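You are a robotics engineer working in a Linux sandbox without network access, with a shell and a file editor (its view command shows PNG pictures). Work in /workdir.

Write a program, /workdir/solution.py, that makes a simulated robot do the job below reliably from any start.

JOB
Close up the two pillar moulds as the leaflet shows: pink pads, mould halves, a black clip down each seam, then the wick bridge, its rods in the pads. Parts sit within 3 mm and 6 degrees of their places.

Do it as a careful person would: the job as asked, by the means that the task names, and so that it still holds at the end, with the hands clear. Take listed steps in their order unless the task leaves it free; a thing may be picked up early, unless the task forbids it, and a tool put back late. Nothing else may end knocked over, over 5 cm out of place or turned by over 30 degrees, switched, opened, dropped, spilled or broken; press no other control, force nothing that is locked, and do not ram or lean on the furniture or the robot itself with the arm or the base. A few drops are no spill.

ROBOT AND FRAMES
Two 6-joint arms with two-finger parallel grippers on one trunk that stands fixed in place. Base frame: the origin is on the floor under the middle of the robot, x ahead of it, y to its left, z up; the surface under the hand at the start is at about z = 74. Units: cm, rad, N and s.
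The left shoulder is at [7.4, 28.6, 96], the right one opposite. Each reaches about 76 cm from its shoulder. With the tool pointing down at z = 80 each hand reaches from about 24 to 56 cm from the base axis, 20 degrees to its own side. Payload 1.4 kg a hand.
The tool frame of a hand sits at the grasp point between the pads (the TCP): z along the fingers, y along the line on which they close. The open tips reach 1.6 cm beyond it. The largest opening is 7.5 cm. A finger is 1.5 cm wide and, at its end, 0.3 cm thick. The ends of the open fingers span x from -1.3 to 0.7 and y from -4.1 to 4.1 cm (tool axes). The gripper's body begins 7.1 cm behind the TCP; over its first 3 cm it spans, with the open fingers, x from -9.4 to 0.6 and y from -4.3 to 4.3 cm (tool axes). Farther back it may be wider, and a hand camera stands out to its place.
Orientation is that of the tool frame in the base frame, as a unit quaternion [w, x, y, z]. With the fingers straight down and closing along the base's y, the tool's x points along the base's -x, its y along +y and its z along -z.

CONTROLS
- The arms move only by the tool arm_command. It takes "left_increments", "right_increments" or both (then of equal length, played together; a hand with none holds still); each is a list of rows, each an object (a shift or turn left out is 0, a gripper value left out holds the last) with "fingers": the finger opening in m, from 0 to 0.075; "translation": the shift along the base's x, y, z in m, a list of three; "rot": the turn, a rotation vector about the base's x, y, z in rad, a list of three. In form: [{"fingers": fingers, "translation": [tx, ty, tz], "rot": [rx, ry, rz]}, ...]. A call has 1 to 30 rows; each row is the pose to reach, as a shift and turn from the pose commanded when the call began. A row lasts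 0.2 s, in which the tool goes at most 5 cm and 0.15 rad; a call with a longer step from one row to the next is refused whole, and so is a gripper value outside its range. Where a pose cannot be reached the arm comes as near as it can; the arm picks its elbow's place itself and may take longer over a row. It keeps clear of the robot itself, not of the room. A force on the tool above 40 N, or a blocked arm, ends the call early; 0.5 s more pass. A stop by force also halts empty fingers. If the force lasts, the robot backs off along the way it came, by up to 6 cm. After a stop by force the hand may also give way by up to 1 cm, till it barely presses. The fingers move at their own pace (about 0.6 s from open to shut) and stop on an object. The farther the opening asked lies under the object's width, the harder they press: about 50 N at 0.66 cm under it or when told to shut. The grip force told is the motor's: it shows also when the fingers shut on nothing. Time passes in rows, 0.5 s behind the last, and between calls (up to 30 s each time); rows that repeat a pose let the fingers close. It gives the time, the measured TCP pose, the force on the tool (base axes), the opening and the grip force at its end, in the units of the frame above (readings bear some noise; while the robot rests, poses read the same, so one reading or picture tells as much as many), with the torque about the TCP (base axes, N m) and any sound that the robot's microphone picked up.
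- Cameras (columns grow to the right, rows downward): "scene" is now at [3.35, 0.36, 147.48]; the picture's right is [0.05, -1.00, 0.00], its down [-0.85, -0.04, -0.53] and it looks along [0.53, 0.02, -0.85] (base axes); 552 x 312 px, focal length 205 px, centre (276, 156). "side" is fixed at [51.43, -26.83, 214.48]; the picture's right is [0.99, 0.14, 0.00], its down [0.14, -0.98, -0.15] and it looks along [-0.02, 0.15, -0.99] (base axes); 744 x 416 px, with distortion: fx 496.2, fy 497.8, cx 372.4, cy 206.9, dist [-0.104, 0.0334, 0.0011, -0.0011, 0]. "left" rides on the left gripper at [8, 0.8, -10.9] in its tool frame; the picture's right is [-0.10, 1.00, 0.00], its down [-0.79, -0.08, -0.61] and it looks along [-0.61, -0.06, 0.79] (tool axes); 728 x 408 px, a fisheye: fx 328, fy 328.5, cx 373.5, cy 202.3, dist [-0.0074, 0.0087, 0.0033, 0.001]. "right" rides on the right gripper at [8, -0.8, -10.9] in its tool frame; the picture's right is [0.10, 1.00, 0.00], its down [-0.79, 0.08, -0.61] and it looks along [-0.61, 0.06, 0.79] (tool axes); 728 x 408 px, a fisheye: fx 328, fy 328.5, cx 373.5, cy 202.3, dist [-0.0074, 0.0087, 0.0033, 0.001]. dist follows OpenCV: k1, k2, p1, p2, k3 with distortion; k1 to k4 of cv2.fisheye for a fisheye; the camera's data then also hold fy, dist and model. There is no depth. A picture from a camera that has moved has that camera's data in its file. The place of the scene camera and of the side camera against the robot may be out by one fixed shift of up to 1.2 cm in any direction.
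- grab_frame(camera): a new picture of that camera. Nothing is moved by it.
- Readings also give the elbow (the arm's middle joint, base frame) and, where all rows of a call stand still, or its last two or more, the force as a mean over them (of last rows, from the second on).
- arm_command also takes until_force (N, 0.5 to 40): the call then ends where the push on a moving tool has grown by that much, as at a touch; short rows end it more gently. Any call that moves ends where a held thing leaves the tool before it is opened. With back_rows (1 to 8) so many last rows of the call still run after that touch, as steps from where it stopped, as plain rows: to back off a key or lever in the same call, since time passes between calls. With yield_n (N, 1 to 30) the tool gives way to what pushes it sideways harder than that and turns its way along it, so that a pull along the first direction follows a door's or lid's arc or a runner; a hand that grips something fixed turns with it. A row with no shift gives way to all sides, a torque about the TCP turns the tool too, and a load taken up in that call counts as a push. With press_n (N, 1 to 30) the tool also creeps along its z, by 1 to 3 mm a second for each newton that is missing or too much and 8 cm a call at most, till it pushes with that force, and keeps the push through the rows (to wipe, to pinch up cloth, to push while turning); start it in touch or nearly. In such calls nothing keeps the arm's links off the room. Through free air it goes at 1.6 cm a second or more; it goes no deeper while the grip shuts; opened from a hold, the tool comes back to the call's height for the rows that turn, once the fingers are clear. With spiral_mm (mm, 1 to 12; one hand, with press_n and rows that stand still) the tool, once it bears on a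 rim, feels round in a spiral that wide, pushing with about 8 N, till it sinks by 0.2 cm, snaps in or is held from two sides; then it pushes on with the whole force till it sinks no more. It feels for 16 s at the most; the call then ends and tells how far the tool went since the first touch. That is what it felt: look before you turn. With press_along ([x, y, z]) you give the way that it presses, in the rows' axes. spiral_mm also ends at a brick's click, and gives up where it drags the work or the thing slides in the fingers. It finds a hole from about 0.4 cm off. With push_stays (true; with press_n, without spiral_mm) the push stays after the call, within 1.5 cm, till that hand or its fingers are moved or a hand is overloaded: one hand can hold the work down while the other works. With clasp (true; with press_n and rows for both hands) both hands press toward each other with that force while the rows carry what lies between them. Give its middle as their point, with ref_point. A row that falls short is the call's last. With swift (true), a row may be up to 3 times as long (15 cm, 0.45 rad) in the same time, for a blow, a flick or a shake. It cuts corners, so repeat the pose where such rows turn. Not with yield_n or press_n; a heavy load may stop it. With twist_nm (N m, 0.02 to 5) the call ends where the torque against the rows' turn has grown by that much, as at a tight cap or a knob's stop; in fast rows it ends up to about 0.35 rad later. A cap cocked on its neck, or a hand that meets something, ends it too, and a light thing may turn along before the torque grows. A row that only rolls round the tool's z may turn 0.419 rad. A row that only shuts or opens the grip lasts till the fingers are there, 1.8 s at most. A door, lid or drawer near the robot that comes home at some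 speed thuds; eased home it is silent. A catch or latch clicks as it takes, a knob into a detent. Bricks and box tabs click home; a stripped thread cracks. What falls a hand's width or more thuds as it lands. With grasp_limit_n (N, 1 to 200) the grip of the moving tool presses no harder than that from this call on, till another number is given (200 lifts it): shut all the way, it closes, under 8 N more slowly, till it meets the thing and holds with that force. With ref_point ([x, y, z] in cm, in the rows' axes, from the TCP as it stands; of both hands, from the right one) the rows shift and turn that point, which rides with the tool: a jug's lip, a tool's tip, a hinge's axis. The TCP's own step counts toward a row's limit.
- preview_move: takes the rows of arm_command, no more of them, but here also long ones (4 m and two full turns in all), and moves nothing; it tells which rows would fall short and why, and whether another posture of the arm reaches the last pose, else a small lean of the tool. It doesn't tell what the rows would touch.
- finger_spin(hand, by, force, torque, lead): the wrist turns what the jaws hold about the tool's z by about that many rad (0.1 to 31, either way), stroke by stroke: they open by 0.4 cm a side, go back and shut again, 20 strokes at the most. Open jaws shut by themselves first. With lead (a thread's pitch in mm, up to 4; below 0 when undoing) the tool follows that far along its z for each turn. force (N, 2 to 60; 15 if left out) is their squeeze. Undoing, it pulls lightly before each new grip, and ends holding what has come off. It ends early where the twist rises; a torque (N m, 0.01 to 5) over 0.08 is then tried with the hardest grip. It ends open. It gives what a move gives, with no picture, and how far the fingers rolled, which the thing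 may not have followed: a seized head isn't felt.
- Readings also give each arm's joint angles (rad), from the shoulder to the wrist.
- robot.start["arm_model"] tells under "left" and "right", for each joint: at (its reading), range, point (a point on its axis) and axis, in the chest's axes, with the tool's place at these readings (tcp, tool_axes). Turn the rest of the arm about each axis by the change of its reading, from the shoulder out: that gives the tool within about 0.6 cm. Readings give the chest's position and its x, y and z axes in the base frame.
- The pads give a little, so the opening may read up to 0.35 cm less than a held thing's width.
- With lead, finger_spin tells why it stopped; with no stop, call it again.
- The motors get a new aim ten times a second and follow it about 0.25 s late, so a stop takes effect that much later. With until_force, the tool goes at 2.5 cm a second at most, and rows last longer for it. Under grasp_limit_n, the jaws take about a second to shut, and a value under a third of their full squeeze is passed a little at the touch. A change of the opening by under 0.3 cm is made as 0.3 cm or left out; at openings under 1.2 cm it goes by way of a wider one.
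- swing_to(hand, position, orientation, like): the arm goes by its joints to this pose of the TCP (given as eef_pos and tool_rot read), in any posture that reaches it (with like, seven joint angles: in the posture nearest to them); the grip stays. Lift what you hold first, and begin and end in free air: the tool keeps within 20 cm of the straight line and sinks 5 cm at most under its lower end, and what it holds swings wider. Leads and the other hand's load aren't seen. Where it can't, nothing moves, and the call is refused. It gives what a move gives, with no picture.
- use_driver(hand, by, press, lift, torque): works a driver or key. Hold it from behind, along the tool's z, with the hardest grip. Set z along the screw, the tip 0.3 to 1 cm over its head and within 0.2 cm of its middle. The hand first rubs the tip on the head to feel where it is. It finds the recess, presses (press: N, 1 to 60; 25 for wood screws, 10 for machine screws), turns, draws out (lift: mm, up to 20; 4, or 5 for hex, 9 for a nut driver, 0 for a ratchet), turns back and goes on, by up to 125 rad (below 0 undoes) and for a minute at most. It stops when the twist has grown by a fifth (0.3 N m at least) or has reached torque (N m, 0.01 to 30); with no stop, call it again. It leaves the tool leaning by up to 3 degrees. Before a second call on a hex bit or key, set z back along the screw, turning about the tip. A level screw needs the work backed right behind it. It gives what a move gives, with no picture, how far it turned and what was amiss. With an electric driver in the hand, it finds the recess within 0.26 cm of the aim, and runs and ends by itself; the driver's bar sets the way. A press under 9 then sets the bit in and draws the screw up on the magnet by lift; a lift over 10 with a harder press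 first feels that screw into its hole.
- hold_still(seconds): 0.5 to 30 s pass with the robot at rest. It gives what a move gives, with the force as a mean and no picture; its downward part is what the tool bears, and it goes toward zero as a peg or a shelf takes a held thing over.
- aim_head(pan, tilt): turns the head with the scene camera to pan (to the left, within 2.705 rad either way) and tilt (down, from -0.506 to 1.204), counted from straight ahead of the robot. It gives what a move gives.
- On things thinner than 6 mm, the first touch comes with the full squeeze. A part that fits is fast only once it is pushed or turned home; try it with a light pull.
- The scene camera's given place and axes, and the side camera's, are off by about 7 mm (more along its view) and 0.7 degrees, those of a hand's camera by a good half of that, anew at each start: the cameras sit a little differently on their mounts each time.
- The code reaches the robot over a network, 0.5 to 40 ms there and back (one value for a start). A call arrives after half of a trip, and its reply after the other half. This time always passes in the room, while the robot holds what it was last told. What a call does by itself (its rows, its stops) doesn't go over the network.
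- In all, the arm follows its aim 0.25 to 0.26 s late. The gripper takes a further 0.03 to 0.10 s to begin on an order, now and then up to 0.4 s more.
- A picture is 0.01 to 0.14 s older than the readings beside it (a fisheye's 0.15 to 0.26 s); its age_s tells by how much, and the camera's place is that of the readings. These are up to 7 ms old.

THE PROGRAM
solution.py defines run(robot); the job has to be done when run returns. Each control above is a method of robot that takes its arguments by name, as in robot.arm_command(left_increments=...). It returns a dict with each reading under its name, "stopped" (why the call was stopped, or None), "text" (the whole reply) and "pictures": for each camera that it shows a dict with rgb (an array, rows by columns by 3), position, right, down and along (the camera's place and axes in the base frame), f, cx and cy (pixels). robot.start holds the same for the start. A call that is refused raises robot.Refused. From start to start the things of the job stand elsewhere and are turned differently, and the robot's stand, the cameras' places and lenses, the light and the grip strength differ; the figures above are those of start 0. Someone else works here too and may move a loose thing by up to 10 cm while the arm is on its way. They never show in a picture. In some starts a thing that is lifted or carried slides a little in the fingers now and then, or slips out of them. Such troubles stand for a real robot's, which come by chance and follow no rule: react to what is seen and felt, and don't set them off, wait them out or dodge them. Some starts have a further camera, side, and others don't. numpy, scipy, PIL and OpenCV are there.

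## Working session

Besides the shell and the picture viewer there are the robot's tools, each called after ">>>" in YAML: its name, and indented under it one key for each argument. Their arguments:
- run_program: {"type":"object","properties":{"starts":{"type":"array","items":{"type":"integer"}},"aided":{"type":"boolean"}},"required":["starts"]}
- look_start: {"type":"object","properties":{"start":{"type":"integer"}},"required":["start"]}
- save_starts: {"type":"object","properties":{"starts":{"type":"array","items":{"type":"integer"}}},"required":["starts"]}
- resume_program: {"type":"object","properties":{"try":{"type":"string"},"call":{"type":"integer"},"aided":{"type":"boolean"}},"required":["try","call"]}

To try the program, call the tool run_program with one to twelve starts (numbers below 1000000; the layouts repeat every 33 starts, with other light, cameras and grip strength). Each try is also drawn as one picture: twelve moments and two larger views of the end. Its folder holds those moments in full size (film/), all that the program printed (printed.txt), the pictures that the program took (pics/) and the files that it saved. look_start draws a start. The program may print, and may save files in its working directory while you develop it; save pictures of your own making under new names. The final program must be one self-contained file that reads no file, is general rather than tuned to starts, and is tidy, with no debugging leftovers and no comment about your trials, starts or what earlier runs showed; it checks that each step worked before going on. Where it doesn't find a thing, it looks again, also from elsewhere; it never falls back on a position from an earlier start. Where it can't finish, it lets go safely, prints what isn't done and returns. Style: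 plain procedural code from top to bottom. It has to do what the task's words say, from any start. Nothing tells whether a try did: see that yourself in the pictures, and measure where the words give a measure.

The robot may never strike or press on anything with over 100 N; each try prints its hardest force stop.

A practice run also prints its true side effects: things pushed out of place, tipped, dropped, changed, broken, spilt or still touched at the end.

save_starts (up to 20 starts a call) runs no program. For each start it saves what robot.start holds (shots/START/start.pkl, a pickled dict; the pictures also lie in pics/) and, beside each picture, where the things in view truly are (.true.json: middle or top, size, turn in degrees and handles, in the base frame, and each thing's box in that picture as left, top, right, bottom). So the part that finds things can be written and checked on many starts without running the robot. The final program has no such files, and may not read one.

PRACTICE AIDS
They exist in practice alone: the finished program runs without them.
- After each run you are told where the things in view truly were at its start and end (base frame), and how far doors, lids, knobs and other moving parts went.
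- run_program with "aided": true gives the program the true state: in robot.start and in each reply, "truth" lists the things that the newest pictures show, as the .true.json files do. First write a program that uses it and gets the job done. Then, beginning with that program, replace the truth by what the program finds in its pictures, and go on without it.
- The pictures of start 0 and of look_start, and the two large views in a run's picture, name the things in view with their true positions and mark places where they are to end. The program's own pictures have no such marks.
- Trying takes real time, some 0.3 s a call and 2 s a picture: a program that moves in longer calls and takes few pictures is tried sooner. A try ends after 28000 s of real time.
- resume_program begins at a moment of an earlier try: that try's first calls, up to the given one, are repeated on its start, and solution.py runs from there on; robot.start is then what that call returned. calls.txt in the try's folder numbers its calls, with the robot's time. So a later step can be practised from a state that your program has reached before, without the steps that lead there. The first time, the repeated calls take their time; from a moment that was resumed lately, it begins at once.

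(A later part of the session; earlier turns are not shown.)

```bash
cd /workdir/dev; cat src/8_plan.py
```

```text
# ---------------------------------------------------------------- choosing grips

DOWN = pose(turn=Y * np.pi)
USUAL_TILTS, ODD_TILTS = range(-28, 77, 4), [*range(-176, -40, 12), -36, *range(84, 181, 12)]
ODD = 4.0     # the cost of a way of doing things that is only a last resort
ELBOW_ROOM = 0.6     # a loose part that is closer than this to the gripper is in its way
STRAIGHT_LIFT = {"pad": 2.0, "half": 3.0, "clip": 5.5, "bridge": 2.5}


def wall_hold(sides, tilt):
    """How deep and how far along to pinch a mould's wall, so that the tilted fingers clear the walls beside it."""
    outline = np.concatenate([np.linspace(FINGER[i, [edge, 0]], FINGER[i + 1, [edge, 0]], 40)
                              for edge in (1, 2) for i in (1, 2, 3)]) - PINCH[::2]
    along, down = (outline @ pose(turn=Y * tilt * DEG)[:3:2, :3:2]).T
    for depth in np.arange(1.3, -0.3, -0.05):
        sunk = along[down > -depth]
        if np.ptp(sunk) < 2 * APOTHEM[sides] * np.tan(np.pi / sides) - 0.55:
            break
    return depth, -(sunk.min() + sunk.max()) / 2


def grip_pose(point, face, tilt, along=0.0, skew=0.0):
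    """The fingers closing on this point, across the direction face; angles are in degrees."""
    return (pose(point, Z * (face - 90) * DEG) @ DOWN @ pose(X * along, X * skew * DEG)
            @ pose(turn=-Y * tilt * DEG) @ pose(-PINCH))


def family(kind):
    return kind.split()[-1].rstrip("46")


def grip_width(kind, grip):
    shape = SHAPES[kind]
    return WALL if family(kind) == "half" else np.ptp(shape["quads"][shape["colours"] != UNMODELLED] @ grip[:3, 1])


def grips_at(kind, tilt):
    """The fingers' poses in a part's frame at this tilt, each with a cost for holding less surely."""
    sides, usual = 6 if kind.endswith("6") else 4, tilt in USUAL_TILTS
    corners = np.arange(sides) * 360 / sides
    faces = corners + 180 / sides
    if family(kind) == "pad":
        over_rim = RIM_TOP - PLATE_TOP + 0.15 + 0.6 * np.cos(tilt * DEG) + 0.47 * abs(np.sin(tilt * DEG))
        point, along = Z * (over_rim if usual else PAD_HEIGHT / 2), usual * max(0, tilt - 30) / 35
        return ([(grip_pose(point, face, tilt, along), 0) for face in faces]
                + [(grip_pose(point, face, tilt, along + 0.4), ODD) for face in faces if along > 0.35]
                + [(grip_pose(Z * (1.75 if usual else PAD_HEIGHT / 2), corner, tilt), 2 * ODD) for corner in corners])
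    if family(kind) == "clip":
        return [(grip_pose(Z * 3.3, face, tilt), ODD * (face % 90 > 0)) for face in range(0, 360, 45)]
    if family(kind) == "half" and abs(tilt) < 80:
        depth, along = wall_hold(sides, tilt)
        point = [APOTHEM[sides] + WALL / 2, 0, HALF_HEIGHT - depth]
        return [(pose(turn=Z * face * DEG) @ grip_pose(point, flip, tilt, along), 3 * max(0, 0.8 - depth) ** 2)
                for face in faces[:sides // 2] for flip in (0, 180)]
    if kind == "bridge" and usual:
        grips = [(grip_pose(Z * (ROD_LENGTH + 0.62), face, tilt, along, skew) @ pose(-Z * back), abs(along) / 20 + cost)
                 for along in (-9, -6, -4, 0, 4, 6, 9) for face in (90, 270)
                 for skew, back, cost in ((0, 0, 0), (-90, 0.3, ODD), (90, 0.3, ODD))]
        return [(grip, cost) for grip, cost in grips if gripper_gaps(grip[None], CLOUDS[kind], 3.6)[0] > 0.4]
    return []


def as_table(grips):
    return dict(zip(("pose", "tilt", "cost", "width", "leeway"), map(np.array, zip(*grips))))


@functools.lru_cache(maxsize=None)
def grip_table(kind, odd_ones):
    """The usual grips on a part; the odd ones are for parts that stand far off or have fallen over."""
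    return as_table([(grip, tilt, cost, grip_width(kind, grip), 0.0)
                     for tilt in [*USUAL_TILTS, *ODD_TILTS] for grip, cost in grips_at(kind, tilt)
                     if odd_ones or (tilt in USUAL_TILTS and cost < ODD)])


def present_hold(thing):
    return as_table([(inverse(thing["rest"]), 0, 0, thing["width"], 1.2)])


def gripper_gaps(poses, points, widths):
    """For each pose of the fingers, opened a little beyond a width, the gripper's distance from these points."""
    if not len(points) or not len(poses):
        return np.full(len(poses), 10.0)
    x, y, z = ((points - poses[:, None, :3, 3]) @ poses[:, :3, :3]).transpose(2, 0, 1)
    y, half = abs(y), np.reshape(widths, (-1, 1)) / 2
    back, front, thick = (np.interp(z, FINGER[:, 0], FINGER[:, column]) for column in (1, 2, 3))
    fingers = (back - x, x - front, half - y, y - half - 0.6 - thick, -7.1 - z, z - 1.6)
    body = (-10.0 - x, x - 1.0, y - np.maximum(4.7, half + 3.2), -26 - z, z + 6.5 + 0.08 * x)
    camera = (-x, x - 10.2, y - 2.2, -13.3 - z, z + 9.8, 0.785 * x + 0.62 * z - 0.75)
    return np.min([functools.reduce(np.maximum, sides).min(1) for sides in (fingers, body, camera)], 0)


def cloud_of(body):
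    return apply(place(body), CLOUDS[body["kind"]])


def loose_parts():
    return [thing for thing in things("loose") if family(thing["kind"]) in ("pad", "half", "clip")]


def obstacles(near, *but):
    """Points on everything round this place, except on these things."""
    clouds = [cloud_of(body) for body in solids()
              if body["kind"] in CLOUDS and body["state"] != "held" and not any(body is other for other in but)]
    points = np.concatenate(clouds + [WORLD["clutter"]])
    return points[np.linalg.norm(points - near, axis=1) < 26 + points[:, 2] - TABLE]


def table_gaps(poses, grips):
    """How far the fingertips, and the rest of the gripper, stay from the table. A present hold is allowed a little more."""
    heights = corners_along(2, poses, grips["width"] + 2.0) - TABLE
    return heights[..., :4].min(-1) - 0.1 + grips["leeway"], heights[..., 4:].min(-1) - 0.4 + grips["leeway"]


def crowding(thing, T, grips, wanted):
    """For each wanted grip on a thing at this pose, the cost of coming close to the table and to other things.

    Only loose parts may be in the way: they can be set aside, each of them once."""
    movable = [part for part in loose_parts() if part["detour"] or not part["set aside"]]
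    poses, costs = T @ grips["pose"], np.full(len(wanted), np.inf)
    gaps, firm_gaps = (gripper_gaps(poses[wanted], obstacles(T[:3, 3], thing, *but), grips["width"][wanted])
                       for but in ([], movable))
    tight = np.clip(1 - np.minimum(gaps, table_gaps(poses, grips)[1][wanted]) / 1.5, 0, 1.5)
    costs[wanted] = np.where(firm_gaps < -0.2, np.inf, 2 * tight ** 2 + 3 * (gaps < np.minimum(firm_gaps, ELBOW_ROOM)))
    return costs


def strain(places, grips, lift):
    """For each place of a thing, each hand and each grip, the cost of the arm being near its limits there or above."""
    poses = np.asarray(places)[:, None] @ grips["pose"]
    clear = np.minimum(*table_gaps(poses, grips)) > 0
    room = np.full((len(places), 2, len(grips["pose"])), -1.0)
    for side, hand in enumerate(SIDE):
        room[:, side][clear] = np.minimum(*(solve_arm(hand, as_read(hand, raised(poses[clear], up)))[1] for up in (0, lift)))
    return np.where(room < 0, np.inf, 2.5 * np.clip(1 - room / 0.12, 0, 1) ** 2)


def effort(thing, T, grips, lift):
    """For each hand and grip, the cost of holding a thing at this pose."""
    costs = strain([T], grips, lift)[0]
    return costs + crowding(thing, T, grips, np.isfinite(costs).any(0))


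def sharing(places, grips):
    """Costs that keep each hand to its own end of the bridge, so that both can hold it at these places."""
    along = corners_along(0, grips["pose"], grips["width"])
    end = (along.min(1) > 1.5).astype(float) - (along.max(1) < -1.5)
    leftward = np.asarray(places)[:, 1, 0, None, None] * np.array(list(SIDE.values()))[:, None] * end
    return np.where(leftward > 0.7, 0, np.inf)


def spare_places(thing, stances, count):
    """So many poses on free parts of the table, each with a cost for how close other things are."""
    spots, shape = WORLD["free table"], shape_of(thing)
    points = np.concatenate([cloud_of(body)[::3] for body in WORLD["bodies"] if body is not thing and body["kind"] in CLOUDS])
    gaps = np.linalg.norm(spots[:, None, :2] - points[:, :2], axis=2).min(1) - min(shape["half size"][0], 9)
    free = np.flatnonzero(gaps > 2)
    ways = [stance @ pose(turn=Z * spin * DEG) @ pose(-shape["middle"])
            for stance, _ in stances for spin in range(0, 360, stances[0][1])]
    turns = [on_support(thing["kind"], pose(turn=Z * yaw * DEG) @ way, 0) for way in ways for yaw in range(0, 360, 20)]
    pairs = np.random.default_rng(0).permutation(len(free) * len(turns))[:count]
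    spot, turn = free[pairs // len(turns)], pairs % len(turns)
    places = np.array(turns)[turn]
    places[:, :3, 3] += spots[spot]
    return places, np.clip(1 - gaps[spot] / 7, 0, 1)


def tried_in_vain(poses):
    """For each pose of the fingers, a cost for each earlier try from much the same pose."""
    return sum(ODD * (np.linalg.norm(poses[:, :3, 3] - T[:3, 3], axis=1) < 1.5)
               * (np.linalg.norm(poses[:, :3, :3] - T[:3, :3], axis=(1, 2)) < 0.25) for T in WORLD["tried poses"])


def taking_costs(thing, odd_ones):
    """The grips to choose from, and the cost for each hand of taking the thing so. A present hold is the first grip."""
    grips, T = grip_table(thing["kind"], odd_ones), place(thing)
    if thing["state"] != "held":
        lift = 3.6 if thing["state"] == "stored" else 0.3 if odd_ones else 1.0
        return grips, grips["cost"] + effort(thing, T, grips, lift) + tried_in_vain(T @ grips["pose"])
    grips = {name: np.r_[column, grips[name]] for name, column in present_hold(thing).items()}
    costs = np.full((2, len(grips["cost"])), np.inf)
    if thing["offered"]:
        costs = grips["cost"] + effort(thing, T, grips, 1.0) + tried_in_vain(T @ grips["pose"]) + sharing([T], grips)[0]
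    holder = [held_by(hand) is thing for hand in SIDE]
    costs[holder] = np.where(np.arange(costs.shape[1]) == 0, 0, np.inf)
    return grips, costs


def seating_costs(thing, seats, grips):
    """The cost for each seat, hand and grip. A clip may be let go a little short of home."""
    lift = STRAIGHT_LIFT[family(thing["kind"])]
    costs = np.array([effort(thing, T, grips, lift) for T in seats])
    if family(thing["kind"]) == "clip":
        costs = np.minimum(costs, [ODD + effort(thing, raised(T, 1.8), grips, lift - 1.8) for T in seats])
    finger_under = abs(grips["pose"][:, 2, 1]) > 0.5
    return costs + grips["cost"] + ((grips["tilt"] - 5) / 25) ** 2 + 5 * ODD * finger_under


def onward_costs(costs, hand_over):
    """From the costs for each hand and grip of going on from spare places, those for each hand that brings a thing."""
    best = costs.min(2)
    return np.where(hand_over[:, None], best[:, ::-1], best.min(1, keepdims=True))[:, :, None]


def spare_place_plan(thing, seats, grips, taking, seating):
    """The best plan that first takes the thing to a spare place. The bridge can't stand there: it is handed over.

    A thing that has fallen over may need two more spare places before it is held the right way up."""
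    toppled = thing["fell"] and (thing["came from"] if thing["state"] == "held" else place(thing))[2, 2] < 0.9
    places, tight = spare_places(thing, STANCES[thing["kind"]][:None if toppled else 1], 1200 if toppled else 2500)
    hand_over = (thing["kind"] == "bridge") & (places[:, 2, 2] > 0.9)
    places[hand_over] = raised(places[hand_over], 8 if toppled else 3)
    there_and_on = [np.linalg.norm(places[:, :3, 3] - T[:3, 3], axis=1) / 100 for T in (place(thing), seats[0])]
    detour = (1.2 + tight + sum(there_and_on))[:, None, None]
    useful = np.flatnonzero(np.isfinite(taking).any(0) | np.isfinite(seating).any(0) | toppled)
    grips, taking, seating = pick_rows(grips, useful), taking[:, useful], seating[:, useful]
    leaning = np.minimum(grips["tilt"] ** 2, 60 ** 2) / 50 ** 2
    there = strain(places, grips, 4.0) + np.where(hand_over[:, None, None], sharing(places, grips), 0)
    order = np.argsort((detour + there + taking + leaning + onward_costs(there + seating, hand_over)).min((1, 2)))
    places, hand_over, detour, there = (column[order if toppled else order[:45:3]] for column in (places, hand_over, detour, there))
    there += [[crowding(thing, T, grips, np.isfinite(costs).any(0))] for T, costs in zip(places, there)]
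    for _ in range(3 if toppled else 1):
        by_way_of = detour + there + leaning + onward_costs(there + seating, hand_over)
        seating = np.minimum(seating, by_way_of.min(0) + ODD + grips["cost"])
    index, side, grip = np.unravel_index((taking + by_way_of).argmin(), there.shape)
    return (taking + by_way_of).min(), side, useful[grip], None, places[index]


def plan_move(thing, seats):
    """Choose a hand, a grip, and the number of a seat, or else a spare place from which a seat can be reached."""
    for odd_ones in (False, True):
        grips, taking = taking_costs(thing, odd_ones)
        seating = seating_costs(thing, seats, grips)
        direct = taking + seating + (1000 if thing["kind"] == "unread clip" or thing["detour"] else 0)
        number, side, grip = np.unravel_index(direct.argmin(), direct.shape)
        plans = [(direct.min(), side, grip, number, None)]
        if direct.min() > taking.min() + seating.min() + 1.5:
            plans.append(spare_place_plan(thing, seats, grips, taking, seating.min(0)))
        cost, side, grip, number, spare = min(plans, key=lambda plan: plan[0])
        if cost < 2 * ODD:
            break
    TRACE("plan", thing["kind"], thing["state"], list(SIDE)[side], "tilt", grips["tilt"][grip], "extra", round(grips["cost"][grip], 1), "cost", round(cost, 2), "direct", round(direct.min(), 2), "pick", round(taking.min(), 2), "seat", round(seating.min(), 2), None if spare is None else spare[:2, 3].round())
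    if cost >= 1000:
        thing["detour"] = False
        raise Setback("no grip reaches it")
    return list(SIDE)[side], grips["pose"][grip], number, spare


# The parts in the leaflet's order, each with its kind and its seat on the base. The rear is the base's +y side.
MOULD_TOP = LEDGE + HALF_HEIGHT + CLIP_CAP
SEATS = {
    "six-sided pad": ("pad6", pose([SOCKET_X[6], 0, PLATE_TOP])),
    "square pad": ("pad4", pose([SOCKET_X[4], 0, PLATE_TOP])),
    "rear six-sided half": ("half6", pose([SOCKET_X[6], 0, LEDGE])),
    "rear square half": ("half4", pose([SOCKET_X[4], 0, LEDGE])),
    "front six-sided half": ("half6", pose([SOCKET_X[6], 0, LEDGE], Z * np.pi)),
    "front square half": ("half4", pose([SOCKET_X[4], 0, LEDGE], Z * np.pi)),
    "six-sided mould's inner clip": ("clip", pose([SOCKET_X[6] + CLIP_OUT, 0, MOULD_TOP - CLIP_HEIGHT])),
    "square mould's inner clip": ("clip", pose([SOCKET_X[4] - CLIP_OUT, 0, MOULD_TOP - CLIP_HEIGHT], Z * np.pi)),
    "six-sided mould's outer clip": ("clip", pose([SOCKET_X[6] - CLIP_OUT, 0, MOULD_TOP - CLIP_HEIGHT], Z * np.pi)),
    "square mould's outer clip": ("clip", pose([SOCKET_X[4] + CLIP_OUT, 0, MOULD_TOP - CLIP_HEIGHT])),
    "wick bridge": ("bridge", pose(Z * (MOULD_TOP - ROD_LENGTH)))}


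def alike_seats(kind, seat):
    """The seat in all the turns in which the part is the same."""
    count = {"pad6": 6, "pad4": 4, "bridge": 2}.get(kind, 1)
    return [seat @ pose(turn=Z * 2 * np.pi * turn / count) for turn in range(count)]
```

```bash
cd /workdir/dev; cat src/9_job.py
```

```text
# ---------------------------------------------------------------- finding the parts

def set_up(robot):
    WORLD.clear()
    WORLD.update({"robot": robot, "bodies": [], "cov": np.zeros((0, 0)), "eyes": {}, "arms": {}, "joints": {},
                  "missing": 0, "refuted": [], "tried poses": []})
    for camera in ("scene", *SIDE):
        steady, unsteady = (STEADY_ERROR, POSTURE_ERROR) if camera in SIDE else (STEADY_ERROR / 3, POSTURE_ERROR / 50)
        eye = add_body("eye", np.eye(4), unsteady, steady=add_body("error", np.eye(4), 0 * steady),
                       unsteady=unsteady, mount=np.eye(4), white=np.log(np.float32([165, 150, 130])))
        both = rows_of([eye["steady"], eye])
        WORLD["cov"][np.ix_(both, both)] += np.tile(steady, (2, 2))
        WORLD["eyes"][camera] = eye
        if camera in SIDE:
            WORLD["arms"][camera] = {"eye": eye, "fingers": add_body("fingers", np.eye(4), spread(0.35, 0.35, 0.3, 0.3), eye)}
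    note(robot.start)
    for camera, eye in WORLD["eyes"].items():
        eye["joints"] = WORLD["joints"][camera]
        if camera in SIDE:
            WORLD["arms"][camera]["command"] = eye["reading"]
            eye["mount"] = inverse(eye["reading"]) @ given_pose(robot.start["pictures"][camera])
    WORLD["stand"] = add_body("robot stand", np.eye(4), spread(0.1, 0.1, 0.1, 0.1))
    kinds = ["base", "block"] + [kind.replace("clip", "unread clip") for kind, _ in SEATS.values()]
    WORLD["base"], WORLD["block"], *_, bridge = [add_body(kind, np.eye(4), np.eye(6), state="lost") for kind in kinds]
    store(bridge)


def depth_in(region):
    return cv2.distanceTransform(np.uint8(region), cv2.DIST_L2, 5)


def chart_table(view):
    """From the head's picture, note where the table is bare, and where other things may stand on it."""
    bare = table_region(view, expected_colours(view) < UNMODELLED)
    table = cv2.morphologyEx(np.uint8(bare), cv2.MORPH_CLOSE, np.ones((13, 13))) > 0
    free = (depth_in(bare) > 6) & (depth_in(depth_in(table) < 12) < 5.5)
    WORLD["free table"] = GROUND[3::3, ::3][free[3::3, ::3]]
    beyond = depth_in(~table)
    behind = (beyond > 1) & (beyond < 14) & (np.cumsum(bare, 0) > 15)
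    WORLD["clutter"] = (GROUND + Z * (1 + 1.9 * beyond[..., None]))[:, ::2][behind[:, ::2]]


def survey():
    """Look over the whole table with the head, the arms being out of the way."""
    for hand in SIDE:
        park(hand)
    for pan in (0.0, 0.45, -0.45):
        note(WORLD["robot"].aim_head(pan=pan, tilt=1.0))
        view = look("scene")
        if pan == 0:
            chart_table(view)
        if not things("lost"):
            break


def use(hand):
    """Clear the table for this hand."""
    for other in SIDE:
        if other != hand and not (held_by(other) and held_by(other)["offered"]):
            park(other)


def peer_at(point, facing=None):
    """Bring a hand's camera close to a point, if possible on the side that faces this way."""
    poses = np.array([pose(point, Z * heading * DEG) @ pose(turn=-Y * tilt * DEG) @ DOWN @ pose(turn=Z * roll * DEG) @ pose([aside, 0, -ahead])
                      for heading in range(-90, 91, 30) for tilt in (0, 25, 50, 70) for roll in range(-120, 121, 30)
                      for aside, ahead in ((4, 14), (14, 12), (20, 6), (10, 20))])
    poses = poses[corners_along(2, poses, 7.5).min(1) > CARRY_LEVEL - 1]
    poses = poses[corners_along(0, poses, 7.5).min(1) > STAND_FRONT + 1]
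    poses = poses[gripper_gaps(poses, obstacles(point), 4) > 2]
    choices = []
    for hand in SIDE:
        sight = (poses @ WORLD["eyes"][hand]["mount"])[:, :3, 3] - point
        worth = (0.3 + unit(sight) @ (Z if facing is None else facing)) / np.linalg.norm(sight, axis=1)
        worth = np.where(solve_arm(hand, as_read(hand, poses))[1] < 0.03, -1, worth / (1 + tried_in_vain(poses)))
        choices.append((worth.max(), hand, poses[worth.argmax()]))
    worth, hand, T = max(choices, key=lambda choice: choice[0])
    if worth > 0:
        use(hand)
        WORLD["tried poses"].append(T)
        travel(hand, T, None if held_by(hand) else 7.5)
        look(hand)


def unseated(kind):
    return [thing for thing in solids() if thing["kind"].endswith(kind) and thing["seat"] is None]


def find(kind):
    """The parts of this kind that are yet to be seated. If none is known, look for one with the hands' cameras."""
    spots = [middle_of(thing)[:2] for thing in things("lost") if thing["kind"].endswith(kind)]
    spots += [(22, -30), (42, -35), (62, -25), (42, 0), (22, 0), (22, 30), (42, 35), (62, 25)]
    for spot in filter(in_work_area, spots):
        if not unseated(kind):
            peer_at(np.r_[spot, TABLE])
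    if not unseated(kind):
        WORLD["missing"] = -1
        raise Setback(f"no {family(kind)} is to be seen")
    return unseated(kind)


def choose_part(name):
    """The part to take next: one marked for a detour, else one for this seat that was begun with or is nearest."""
    kind, seat = SEATS[name]
    seat = place(WORLD["base"]) @ seat
    parts = [part for part in loose_parts() if part["detour"]] or find(kind)
    thing = min(parts, key=lambda part: (not part["begun"], part["kind"] == "unread clip", apart(place(part), seat)[0]))
    thing["begun"] = True
    if thing["kind"] == "unread clip":
        peer_at(middle_of(thing), -(place(thing) @ pose(turn=Z * thing["slot"][:4].argmax() * np.pi / 2))[:3, 0])
    if thing["state"] == "lost":
        raise Setback("something has been moved")
    if family(thing["kind"]) == "half" and abs(thing["T"][2, 2]) < 0.5:
        ends = thing["T"], thing["T"] @ upended(thing["kind"])
        thing["T"] = min(ends, key=lambda T: effort(thing, T, grip_table(thing["kind"], True), 1.0).min())
    return thing


# ---------------------------------------------------------------- picking up and putting down
# A target is a pose that counts from a body, or the mean of several such poses.

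def target_pose(target):
    poses = [place(body) @ T for body, T in target]
    return nudged(poses[0], np.mean([step_between(poses[0], T) for T in poses], 0))


def fingers_for(hand, T):
    """The fingers' pose that brings what they hold, or else themselves, to this pose."""
    return T @ inverse(held_by(hand)["T"]) if held_by(hand) else T


def check_hold(hand):
    """Make sure that the load of this hand is still between its fingers."""
    thing = held_by(hand)
    if thing and WORLD["arms"][hand]["fingers"]["opening"] < 0.4 * thing["width"]:
        thing["fell"] = True
        forget(thing)
        raise Setback("the part slipped out of the fingers")


def watch(hand, target):
    """Look with a hand, and make sure that its load is still in it and its target still there."""
    before = target_pose(target)
    check_hold(hand)
    look(hand)
    distance, angle = apart(before, target_pose(target))
    if distance > 2 or angle > 10 * DEG or any(rides_on(body, lost) for body, _ in target for lost in things("lost")):
        raise Setback("something has been moved")


def home_in(hand, target, offset, allowed, height_weight=0.33):
    """Steer by the hand's camera till the load, or else the fingers, is at this offset from the target."""
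    for attempt in range(6):
        steer(hand, fingers_for(hand, pose(offset) @ target_pose(target)))
        watch(hand, target)
        goal = within_reach(hand, fingers_for(hand, pose(offset) @ target_pose(target)))
        load = inverse(fingers_for(hand, np.eye(4)))
        miss = step_between(finger_pose(hand) @ load, goal @ load)
        TRACE("  miss", np.round(offset, 1), (miss[:3] * 10).round(1), (miss[3:] / DEG).round(1))
        worst = max(np.hypot(*miss[:2]), abs(miss[2]) * height_weight, np.linalg.norm(miss[3:]) * 2.5)
        if worst < allowed * (1 + attempt / 4):
            break
    if np.linalg.norm(miss[:3]) > 1.5:
        raise Setback("the arm doesn't get there")


def withdraw(hand, thing, opening, distance=3.5):
    """Open the fingers and draw them off a part. If something keeps them from opening, they must not wedge in it."""
    fingers, opening = WORLD["arms"][hand]["fingers"], min(opening, 7.5)
    ease_off(hand)
    set_fingers(hand, opening)
    if fingers["opening"] < opening - 0.3:
        TRACE("blocked opening", fingers["opening"], opening)
        set_fingers(hand, max(fingers["opening"] - 0.1, 0))
    T = finger_pose(hand)
    glide(hand, within_reach(hand, pose(way_out(thing, T) * distance) @ T))


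def close_on(hand, thing, grip):
    """Steer the fingers round a part and shut them. Returns the part's pose in their frame."""
    fingers, width, target = WORLD["arms"][hand]["fingers"], grip_width(thing["kind"], grip), [(thing, grip)]
    before = way_out(thing, target_pose(target)) * 2.6
    hovers = np.array([pose(before + Z * height) @ target_pose(target) for height in (3, 5, 7, 9)])
    first = np.argmax(np.minimum(gripper_gaps(hovers, obstacles(middle_of(thing), thing), width), 1.5))
    travel(hand, hovers[first], min(width + 2.0, 7.5))
    watch(hand, target)
    if first:
        home_in(hand, target, before + Z * 3, 0.5)
    seen, match = thing["seen"], match_of(thing)
    home_in(hand, target, before, 0.3)
    if max(match, match_of(thing)) < 0.5 and thing["state"] != "held":
        if max(seen, thing["seen"]) >= 12:
            forget(thing)
        raise Setback("the part is not to be seen between the fingers")
    home_in(hand, target, before * 0, 0.15, 0.7)
    # The closing fingers square the part up between them; only a miss in their own plane stays.
    miss = step_between(np.eye(4), inverse(target_pose(target)) @ finger_pose(hand))
    set_fingers(hand, 0)
    TRACE("closed", fingers["opening"])
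    if not 0.4 * width < fingers["opening"] < width + 0.7:
        raise Setback("the fingers missed the part")
    return inverse(grip @ nudged(np.eye(4), miss * [1, 0, 1, 0, 1, 0]))


def pick_up(hand, thing, grip):
    """Grip a part, which the other hand may be holding out, and lift it a little."""
    fingers, width = WORLD["arms"][hand]["fingers"], grip_width(thing["kind"], grip)
    planned, givers = place(thing) @ grip, [other for other in SIDE if held_by(other)]
    use(hand)
    try:
        in_hand = close_on(hand, thing, grip)
    except Setback:
        WORLD["tried poses"].append(planned)
        withdraw(hand, thing, width + 2.0)
        raise
    thing.update({"came from": place(thing), "width": width, "offered": False})
    attach(thing, finger_pose(hand) @ in_hand, spread(0.08, 0.08, 1.3, 1.3, in_hand[:3, 3] - PINCH), fingers, "held")
    for giver in givers:
        withdraw(giver, thing, width + 2.0)
        park(giver)
    lift = 4.0 * (Z if thing["kind"] == "bridge" else upward(finger_pose(hand)))
    glide(hand, within_reach(hand, pose(lift) @ finger_pose(hand)))
    watch(hand, [(WORLD["stand"], np.eye(4))])


def press(hand, command, wiggle=0.0):
    """Go slowly to a command, then circle this widely round it. The arm gives, so a command beyond a stop is a push."""
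    turns = np.arange(1, 19) * np.pi / 3
    circling = [pose(wiggle * np.sin(turn / 6) * np.array([np.cos(turn), np.sin(turn), 0])) @ command for turn in turns]
    play(hand, rows_along(hand, [command], 0.4) + (circling if wiggle else []) + [command])


def hold_out(hand, spot):
    """Offer the held part to the other hand at this pose."""
    travel(hand, fingers_for(hand, spot))
    watch(hand, [(WORLD["stand"], spot)])
    held_by(hand).update(offered=True, detour=False)


def put_down(hand, spot):
    """Stand the held part at a pose in which it rests, and let go of it."""
    thing, target = held_by(hand), [(WORLD["stand"], spot)]
    travel(hand, fingers_for(hand, raised(spot, 4)))
    watch(hand, target)
    home_in(hand, target, Z * 0.7, 0.35)
    drop = underside(thing["kind"], place(thing)) - underside(thing["kind"], spot)
    press(hand, raised(WORLD["arms"][hand]["command"], -drop - 0.3))
    set_loose(thing, nudged(spot, step_between(spot, place(thing)) * [1, 1, 0, 0, 0, 1]), spread(0.3, 0.03, 0.1, 3))
    withdraw(hand, thing, thing["width"] + 1.6)
    look(hand)


# ---------------------------------------------------------------- seating

# For each sort of part, the stops on the way to its seat: offset from the seat and the miss allowed there.
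APPROACH = {"pad": [((0, 0, 2.0), 0.25), ((0, 0, 1.0), 0.08)],
            "half": [((0, 0.7, 2.6), 0.3), ((0, 0.15, 1.2), 0.1)],
            "clip": [((0, 0, 5.0), 0.3), ((0, 0, 4.45), 0.05)],
            "bridge": [((0, 0, 9.8), 0.5), ((0, 0, 5.0), 0.5), ((0, 0, 2.3), 0.15)]}
# How far over its seat a part that misses comes to rest, below what it is surely in, and how far aside it is tried.
ENTRY = {"pad": (0.6, 0.3, 0.12), "half": (0.8, 0.45, 0.12), "clip": (4.0, 3.3, 0.09), "bridge": (1.5, 1.1, 0.5)}


def push_down(hand, target, command, wiggle=0.0):
    """Press to this command. Returns how far the held part then is above and beside its target."""
    press(hand, command, wiggle)
    check_hold(hand)
    look(hand)
    miss = step_between(target_pose(target), place(held_by(hand)))
    TRACE("pressed", wiggle, (miss[:3] * 10).round(1), (miss[3:] / DEG).round(1), WORLD["arms"][hand]["force"])
    return miss[2], np.hypot(*miss[:2])


def enter_seat(hand, target):
    """Steer the held part over its seat and ease it in. Only a light push is used: a mould tips over readily."""
    sort, axes = family(held_by(hand)["kind"]), target_pose(target)[:3, :3]
    stops, (entry, inside, dither) = APPROACH[sort], ENTRY[sort]
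    travel(hand, fingers_for(hand, pose(axes @ stops[0][0] * [3, 3, 1] + 2 * Z) @ target_pose(target)))
    watch(hand, target)
    across = unit(finger_pose(hand)[:3, 1] * [1, 1, 0])
    for attempt, (ahead, aside) in enumerate(((0, 0), (1, 0), (-1, 0), (0, 0.7), (0, -0.7), (2, 0), (-2, 0))):
        shift = dither * (ahead * np.cross(across, Z) + aside * across)
        for offset, allowed in stops[-1 if attempt else 0:]:
            home_in(hand, target, axes @ offset + shift, allowed)
        hover = WORLD["arms"][hand]["command"]
        if sort == "half":
            shift = shift - 0.15 * axes[:, 1]
        home = command_for(hand, fingers_for(hand, pose(shift) @ target_pose(target)))
        if sort == "half":
            press(hand, raised(home, 1.15))
        for depth, wiggle in ((0.9, 0), (1.3, 0 if sort == "clip" else 0.4)):
            above, beside = push_down(hand, target, raised(home, entry - depth), wiggle)
            if above < inside and beside < 0.6:
                return True
        press(hand, hover)
    return False


def push_home(hand, target):
    """Push a part that has entered its seat down as far as the fingers can follow it."""
    thing, short = held_by(hand), 0
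    if thing["kind"] == "clip":
        heights = np.arange(0, 2.5, 0.2)
        poses = np.array([fingers_for(hand, raised(target_pose(target), height)) for height in heights])
        short = heights[np.argmax(gripper_gaps(poses, obstacles(poses[0, :3, 3]), thing["width"]) > 0.15)]
    if thing["kind"] == "bridge":
        home_in(hand, target, Z * 0.5, 0.1)
    above = step_between(target_pose(target), place(thing))[2]
    home = command_for(hand, fingers_for(hand, raised(target_pose(target), short)))
    for depth in (0.25, 0.35, 0.7):
        if above > short + 0.2:
            above, _ = push_down(hand, target, raised(home, max(above - short - 1.8, -depth)))


def settle(thing, name):
    """Count a part as seated if it is close enough to this seat. Tells whether it is."""
    top = pose(shape_of(thing)["middle"] * [1, 1, 2])
    for seat in alike_seats(*SEATS[name]):
        seat = place(WORLD["base"]) @ seat
        distance, angle = apart(seat @ top, place(thing) @ top)
        if distance < (0.22 if thing["kind"] == "bridge" else 0.35) and angle < 6 * DEG:
            attach(thing, seat, SEAT_PLAY, WORLD["base"], "seated")
            thing["seat"] = name
    return thing["seat"] == name


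def check_seat(hand, thing, name, seat):
    """Make sure, from the hand that has just let go of it, that a part sits in its place."""
    top = shape_of(thing)["middle"] * [1, 1, 2]
    attach(thing, place(WORLD["base"]) @ seat, spread(0.15, 0.1, 1.5, 2, -top), WORLD["base"], "seated")
    follow_slide(look(hand), thing, (0, -0.4, -0.8, -1.2, -1.6), (), 6)
    TRACE("seated", thing["kind"], (step_between(seat @ pose(top), thing["T"] @ pose(top)) * np.repeat([10, 1 / DEG], 3)).round(1), thing["seen"], round(thing["agrees"], 2))
    if thing["seen"] >= 12 and thing["agrees"] < 0.35:
        thing["fell"] = True
        forget(thing)
        raise Setback("it is not in its seat")
    if not settle(thing, name):
        set_loose(thing, place(thing), spread(0.3, 0.3, 2, 2, -top))
        raise Setback("it doesn't sit right")


def seat_part(hand, name, seat):
    thing, target = held_by(hand), [(WORLD["base"], seat)]
    if thing["kind"] == "clip":
        target = [(half, inverse(half["rest"]) @ seat) for half in things("seated")
                  if family(half["kind"]) == "half" and apart(half["rest"], seat)[0] < 7.5]
    if not enter_seat(hand, target):
        thing["detour"] = True
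        raise Setback("it doesn't go in")
    push_home(hand, target)
    set_loose(thing, place(thing), spread(0.3, 0.3, 2, 2))
    withdraw(hand, thing, thing["width"] + 1.1, 7.0 if thing["kind"] == "bridge" else 3.5)
    check_seat(hand, thing, name, seat)


# ---------------------------------------------------------------- the job

def open_seats():
    return [name for name in SEATS if not any(thing["seat"] == name for thing in WORLD["bodies"])]


def easiest_place(hand, places, costs):
    """The one of these poses, which have these costs, at which the hand can best leave what it holds."""
    costs = costs + strain(places, present_hold(held_by(hand)), 4.0)[:, list(SIDE).index(hand), 0]
    if np.isinf(costs.min()):
        raise Setback("there is no place to put it")
    return places[costs.argmin()]


def lay_down(hand):
    """Put what a hand still holds on a free part of the table."""
    thing = held_by(hand)
    if thing:
        places, tight = spare_places(thing, STANCES[thing["kind"]], 2500)
        unsteady = (places[:, 2, 2] > 0.9) == (thing["kind"] == "bridge")
        put_down(hand, easiest_place(hand, places, tight + ODD * unsteady))


def in_the_way(thing, grip, places, room):
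    """The loose parts that the gripper would come closer to than this, with a thing so held at these places."""
    poses, width = np.array(places) @ grip, grip_width(thing["kind"], grip)
    return [part for part in loose_parts() if part is not thing and gripper_gaps(poses, cloud_of(part), width).min() < room]


def walled_in():
    """The loose parts that will be much harder to reach once the moulds stand."""
    moulds = np.concatenate([apply(place(WORLD["base"]) @ seat, CLOUDS[kind][::2])
                             for kind, seat in SEATS.values() if family(kind) in ("half", "clip")])
    parts = []
    for part in loose_parts():
        grips, costs = taking_costs(part, False)
        rows = np.flatnonzero(costs.min(0) < costs.min() + 2.5)
        if len(rows) and gripper_gaps(place(part) @ grips["pose"][rows], moulds, grips["width"][rows]).max() < 1:
            parts.append(part)
    return parts


def set_aside(parts):
    """Mark these parts, each only once, for a detour to a spare place. Tells whether any was marked."""
    parts = [part for part in parts if not part["set aside"]]
    for part in parts:
        TRACE("set aside", part["kind"], place(part)[:2, 3].round())
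        part.update({"set aside": True, "detour": True})
    return bool(parts)


def work_on(name):
    """Take the next step towards filling this seat."""
    TRACE("JOB", name)
    for hand in SIDE:
        check_hold(hand)
    if len(things("lost")) > WORLD["missing"]:
        survey()
    WORLD["missing"] = len(things("lost"))
    base = find("base")[0]
    if name == "rear six-sided half":
        set_aside(walled_in())
    thing = things("held")[0] if things("held") else choose_part(name)
    own = next(other for other in open_seats() if thing["kind"].endswith(SEATS[other][0]))
    if thing["state"] == "loose" and settle(thing, own):
        return
    thing["detour"] |= own != name
    seats = alike_seats(*SEATS[own])
    hand, grip, number, spare = plan_move(thing, [place(base) @ seat for seat in seats])
    goal = place(base) @ seats[number] if spare is None else spare
    if held_by(hand) is not thing:
        if thing["offered"] or not set_aside(in_the_way(thing, grip, [place(thing), goal], ELBOW_ROOM)):
            pick_up(hand, thing, grip)
    elif spare is None and set_aside(in_the_way(thing, grip, [goal], 0)):
        thing["detour"] = True
    elif spare is None:
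        seat_part(hand, name, seats[number])
    elif thing["kind"] != "bridge" or spare[2, 2] < 0.9:
        put_down(hand, spare)
    elif own == name:
        hold_out(hand, spare)
    else:
        put_down(hand, easiest_place(hand, np.array(alike_seats("bridge", in_block())), 0))


def attempt(label, step, *arguments):
    """Carry out a step, and report it if it does not work."""
    try:
        step(*arguments)
    except (Setback, WORLD["robot"].Refused) as trouble:
        TRACE("SETBACK", trouble)
        print(f"{label}: {trouble}")


def run(robot):
    set_up(robot)
    steps_left = dict.fromkeys(SEATS, 20)
    while open_seats() and steps_left[open_seats()[0]]:
        name = open_seats()[0]
        steps_left[name] -= 1
        attempt(name, work_on, name)
    for hand in SIDE:
        attempt("letting go", lay_down, hand)
        attempt("clearing the hands", park, hand)
    TRACE(look("scene") and "")
    print("Not done: " + ", ".join(open_seats()) if open_seats() else "Both moulds are closed up.")
```

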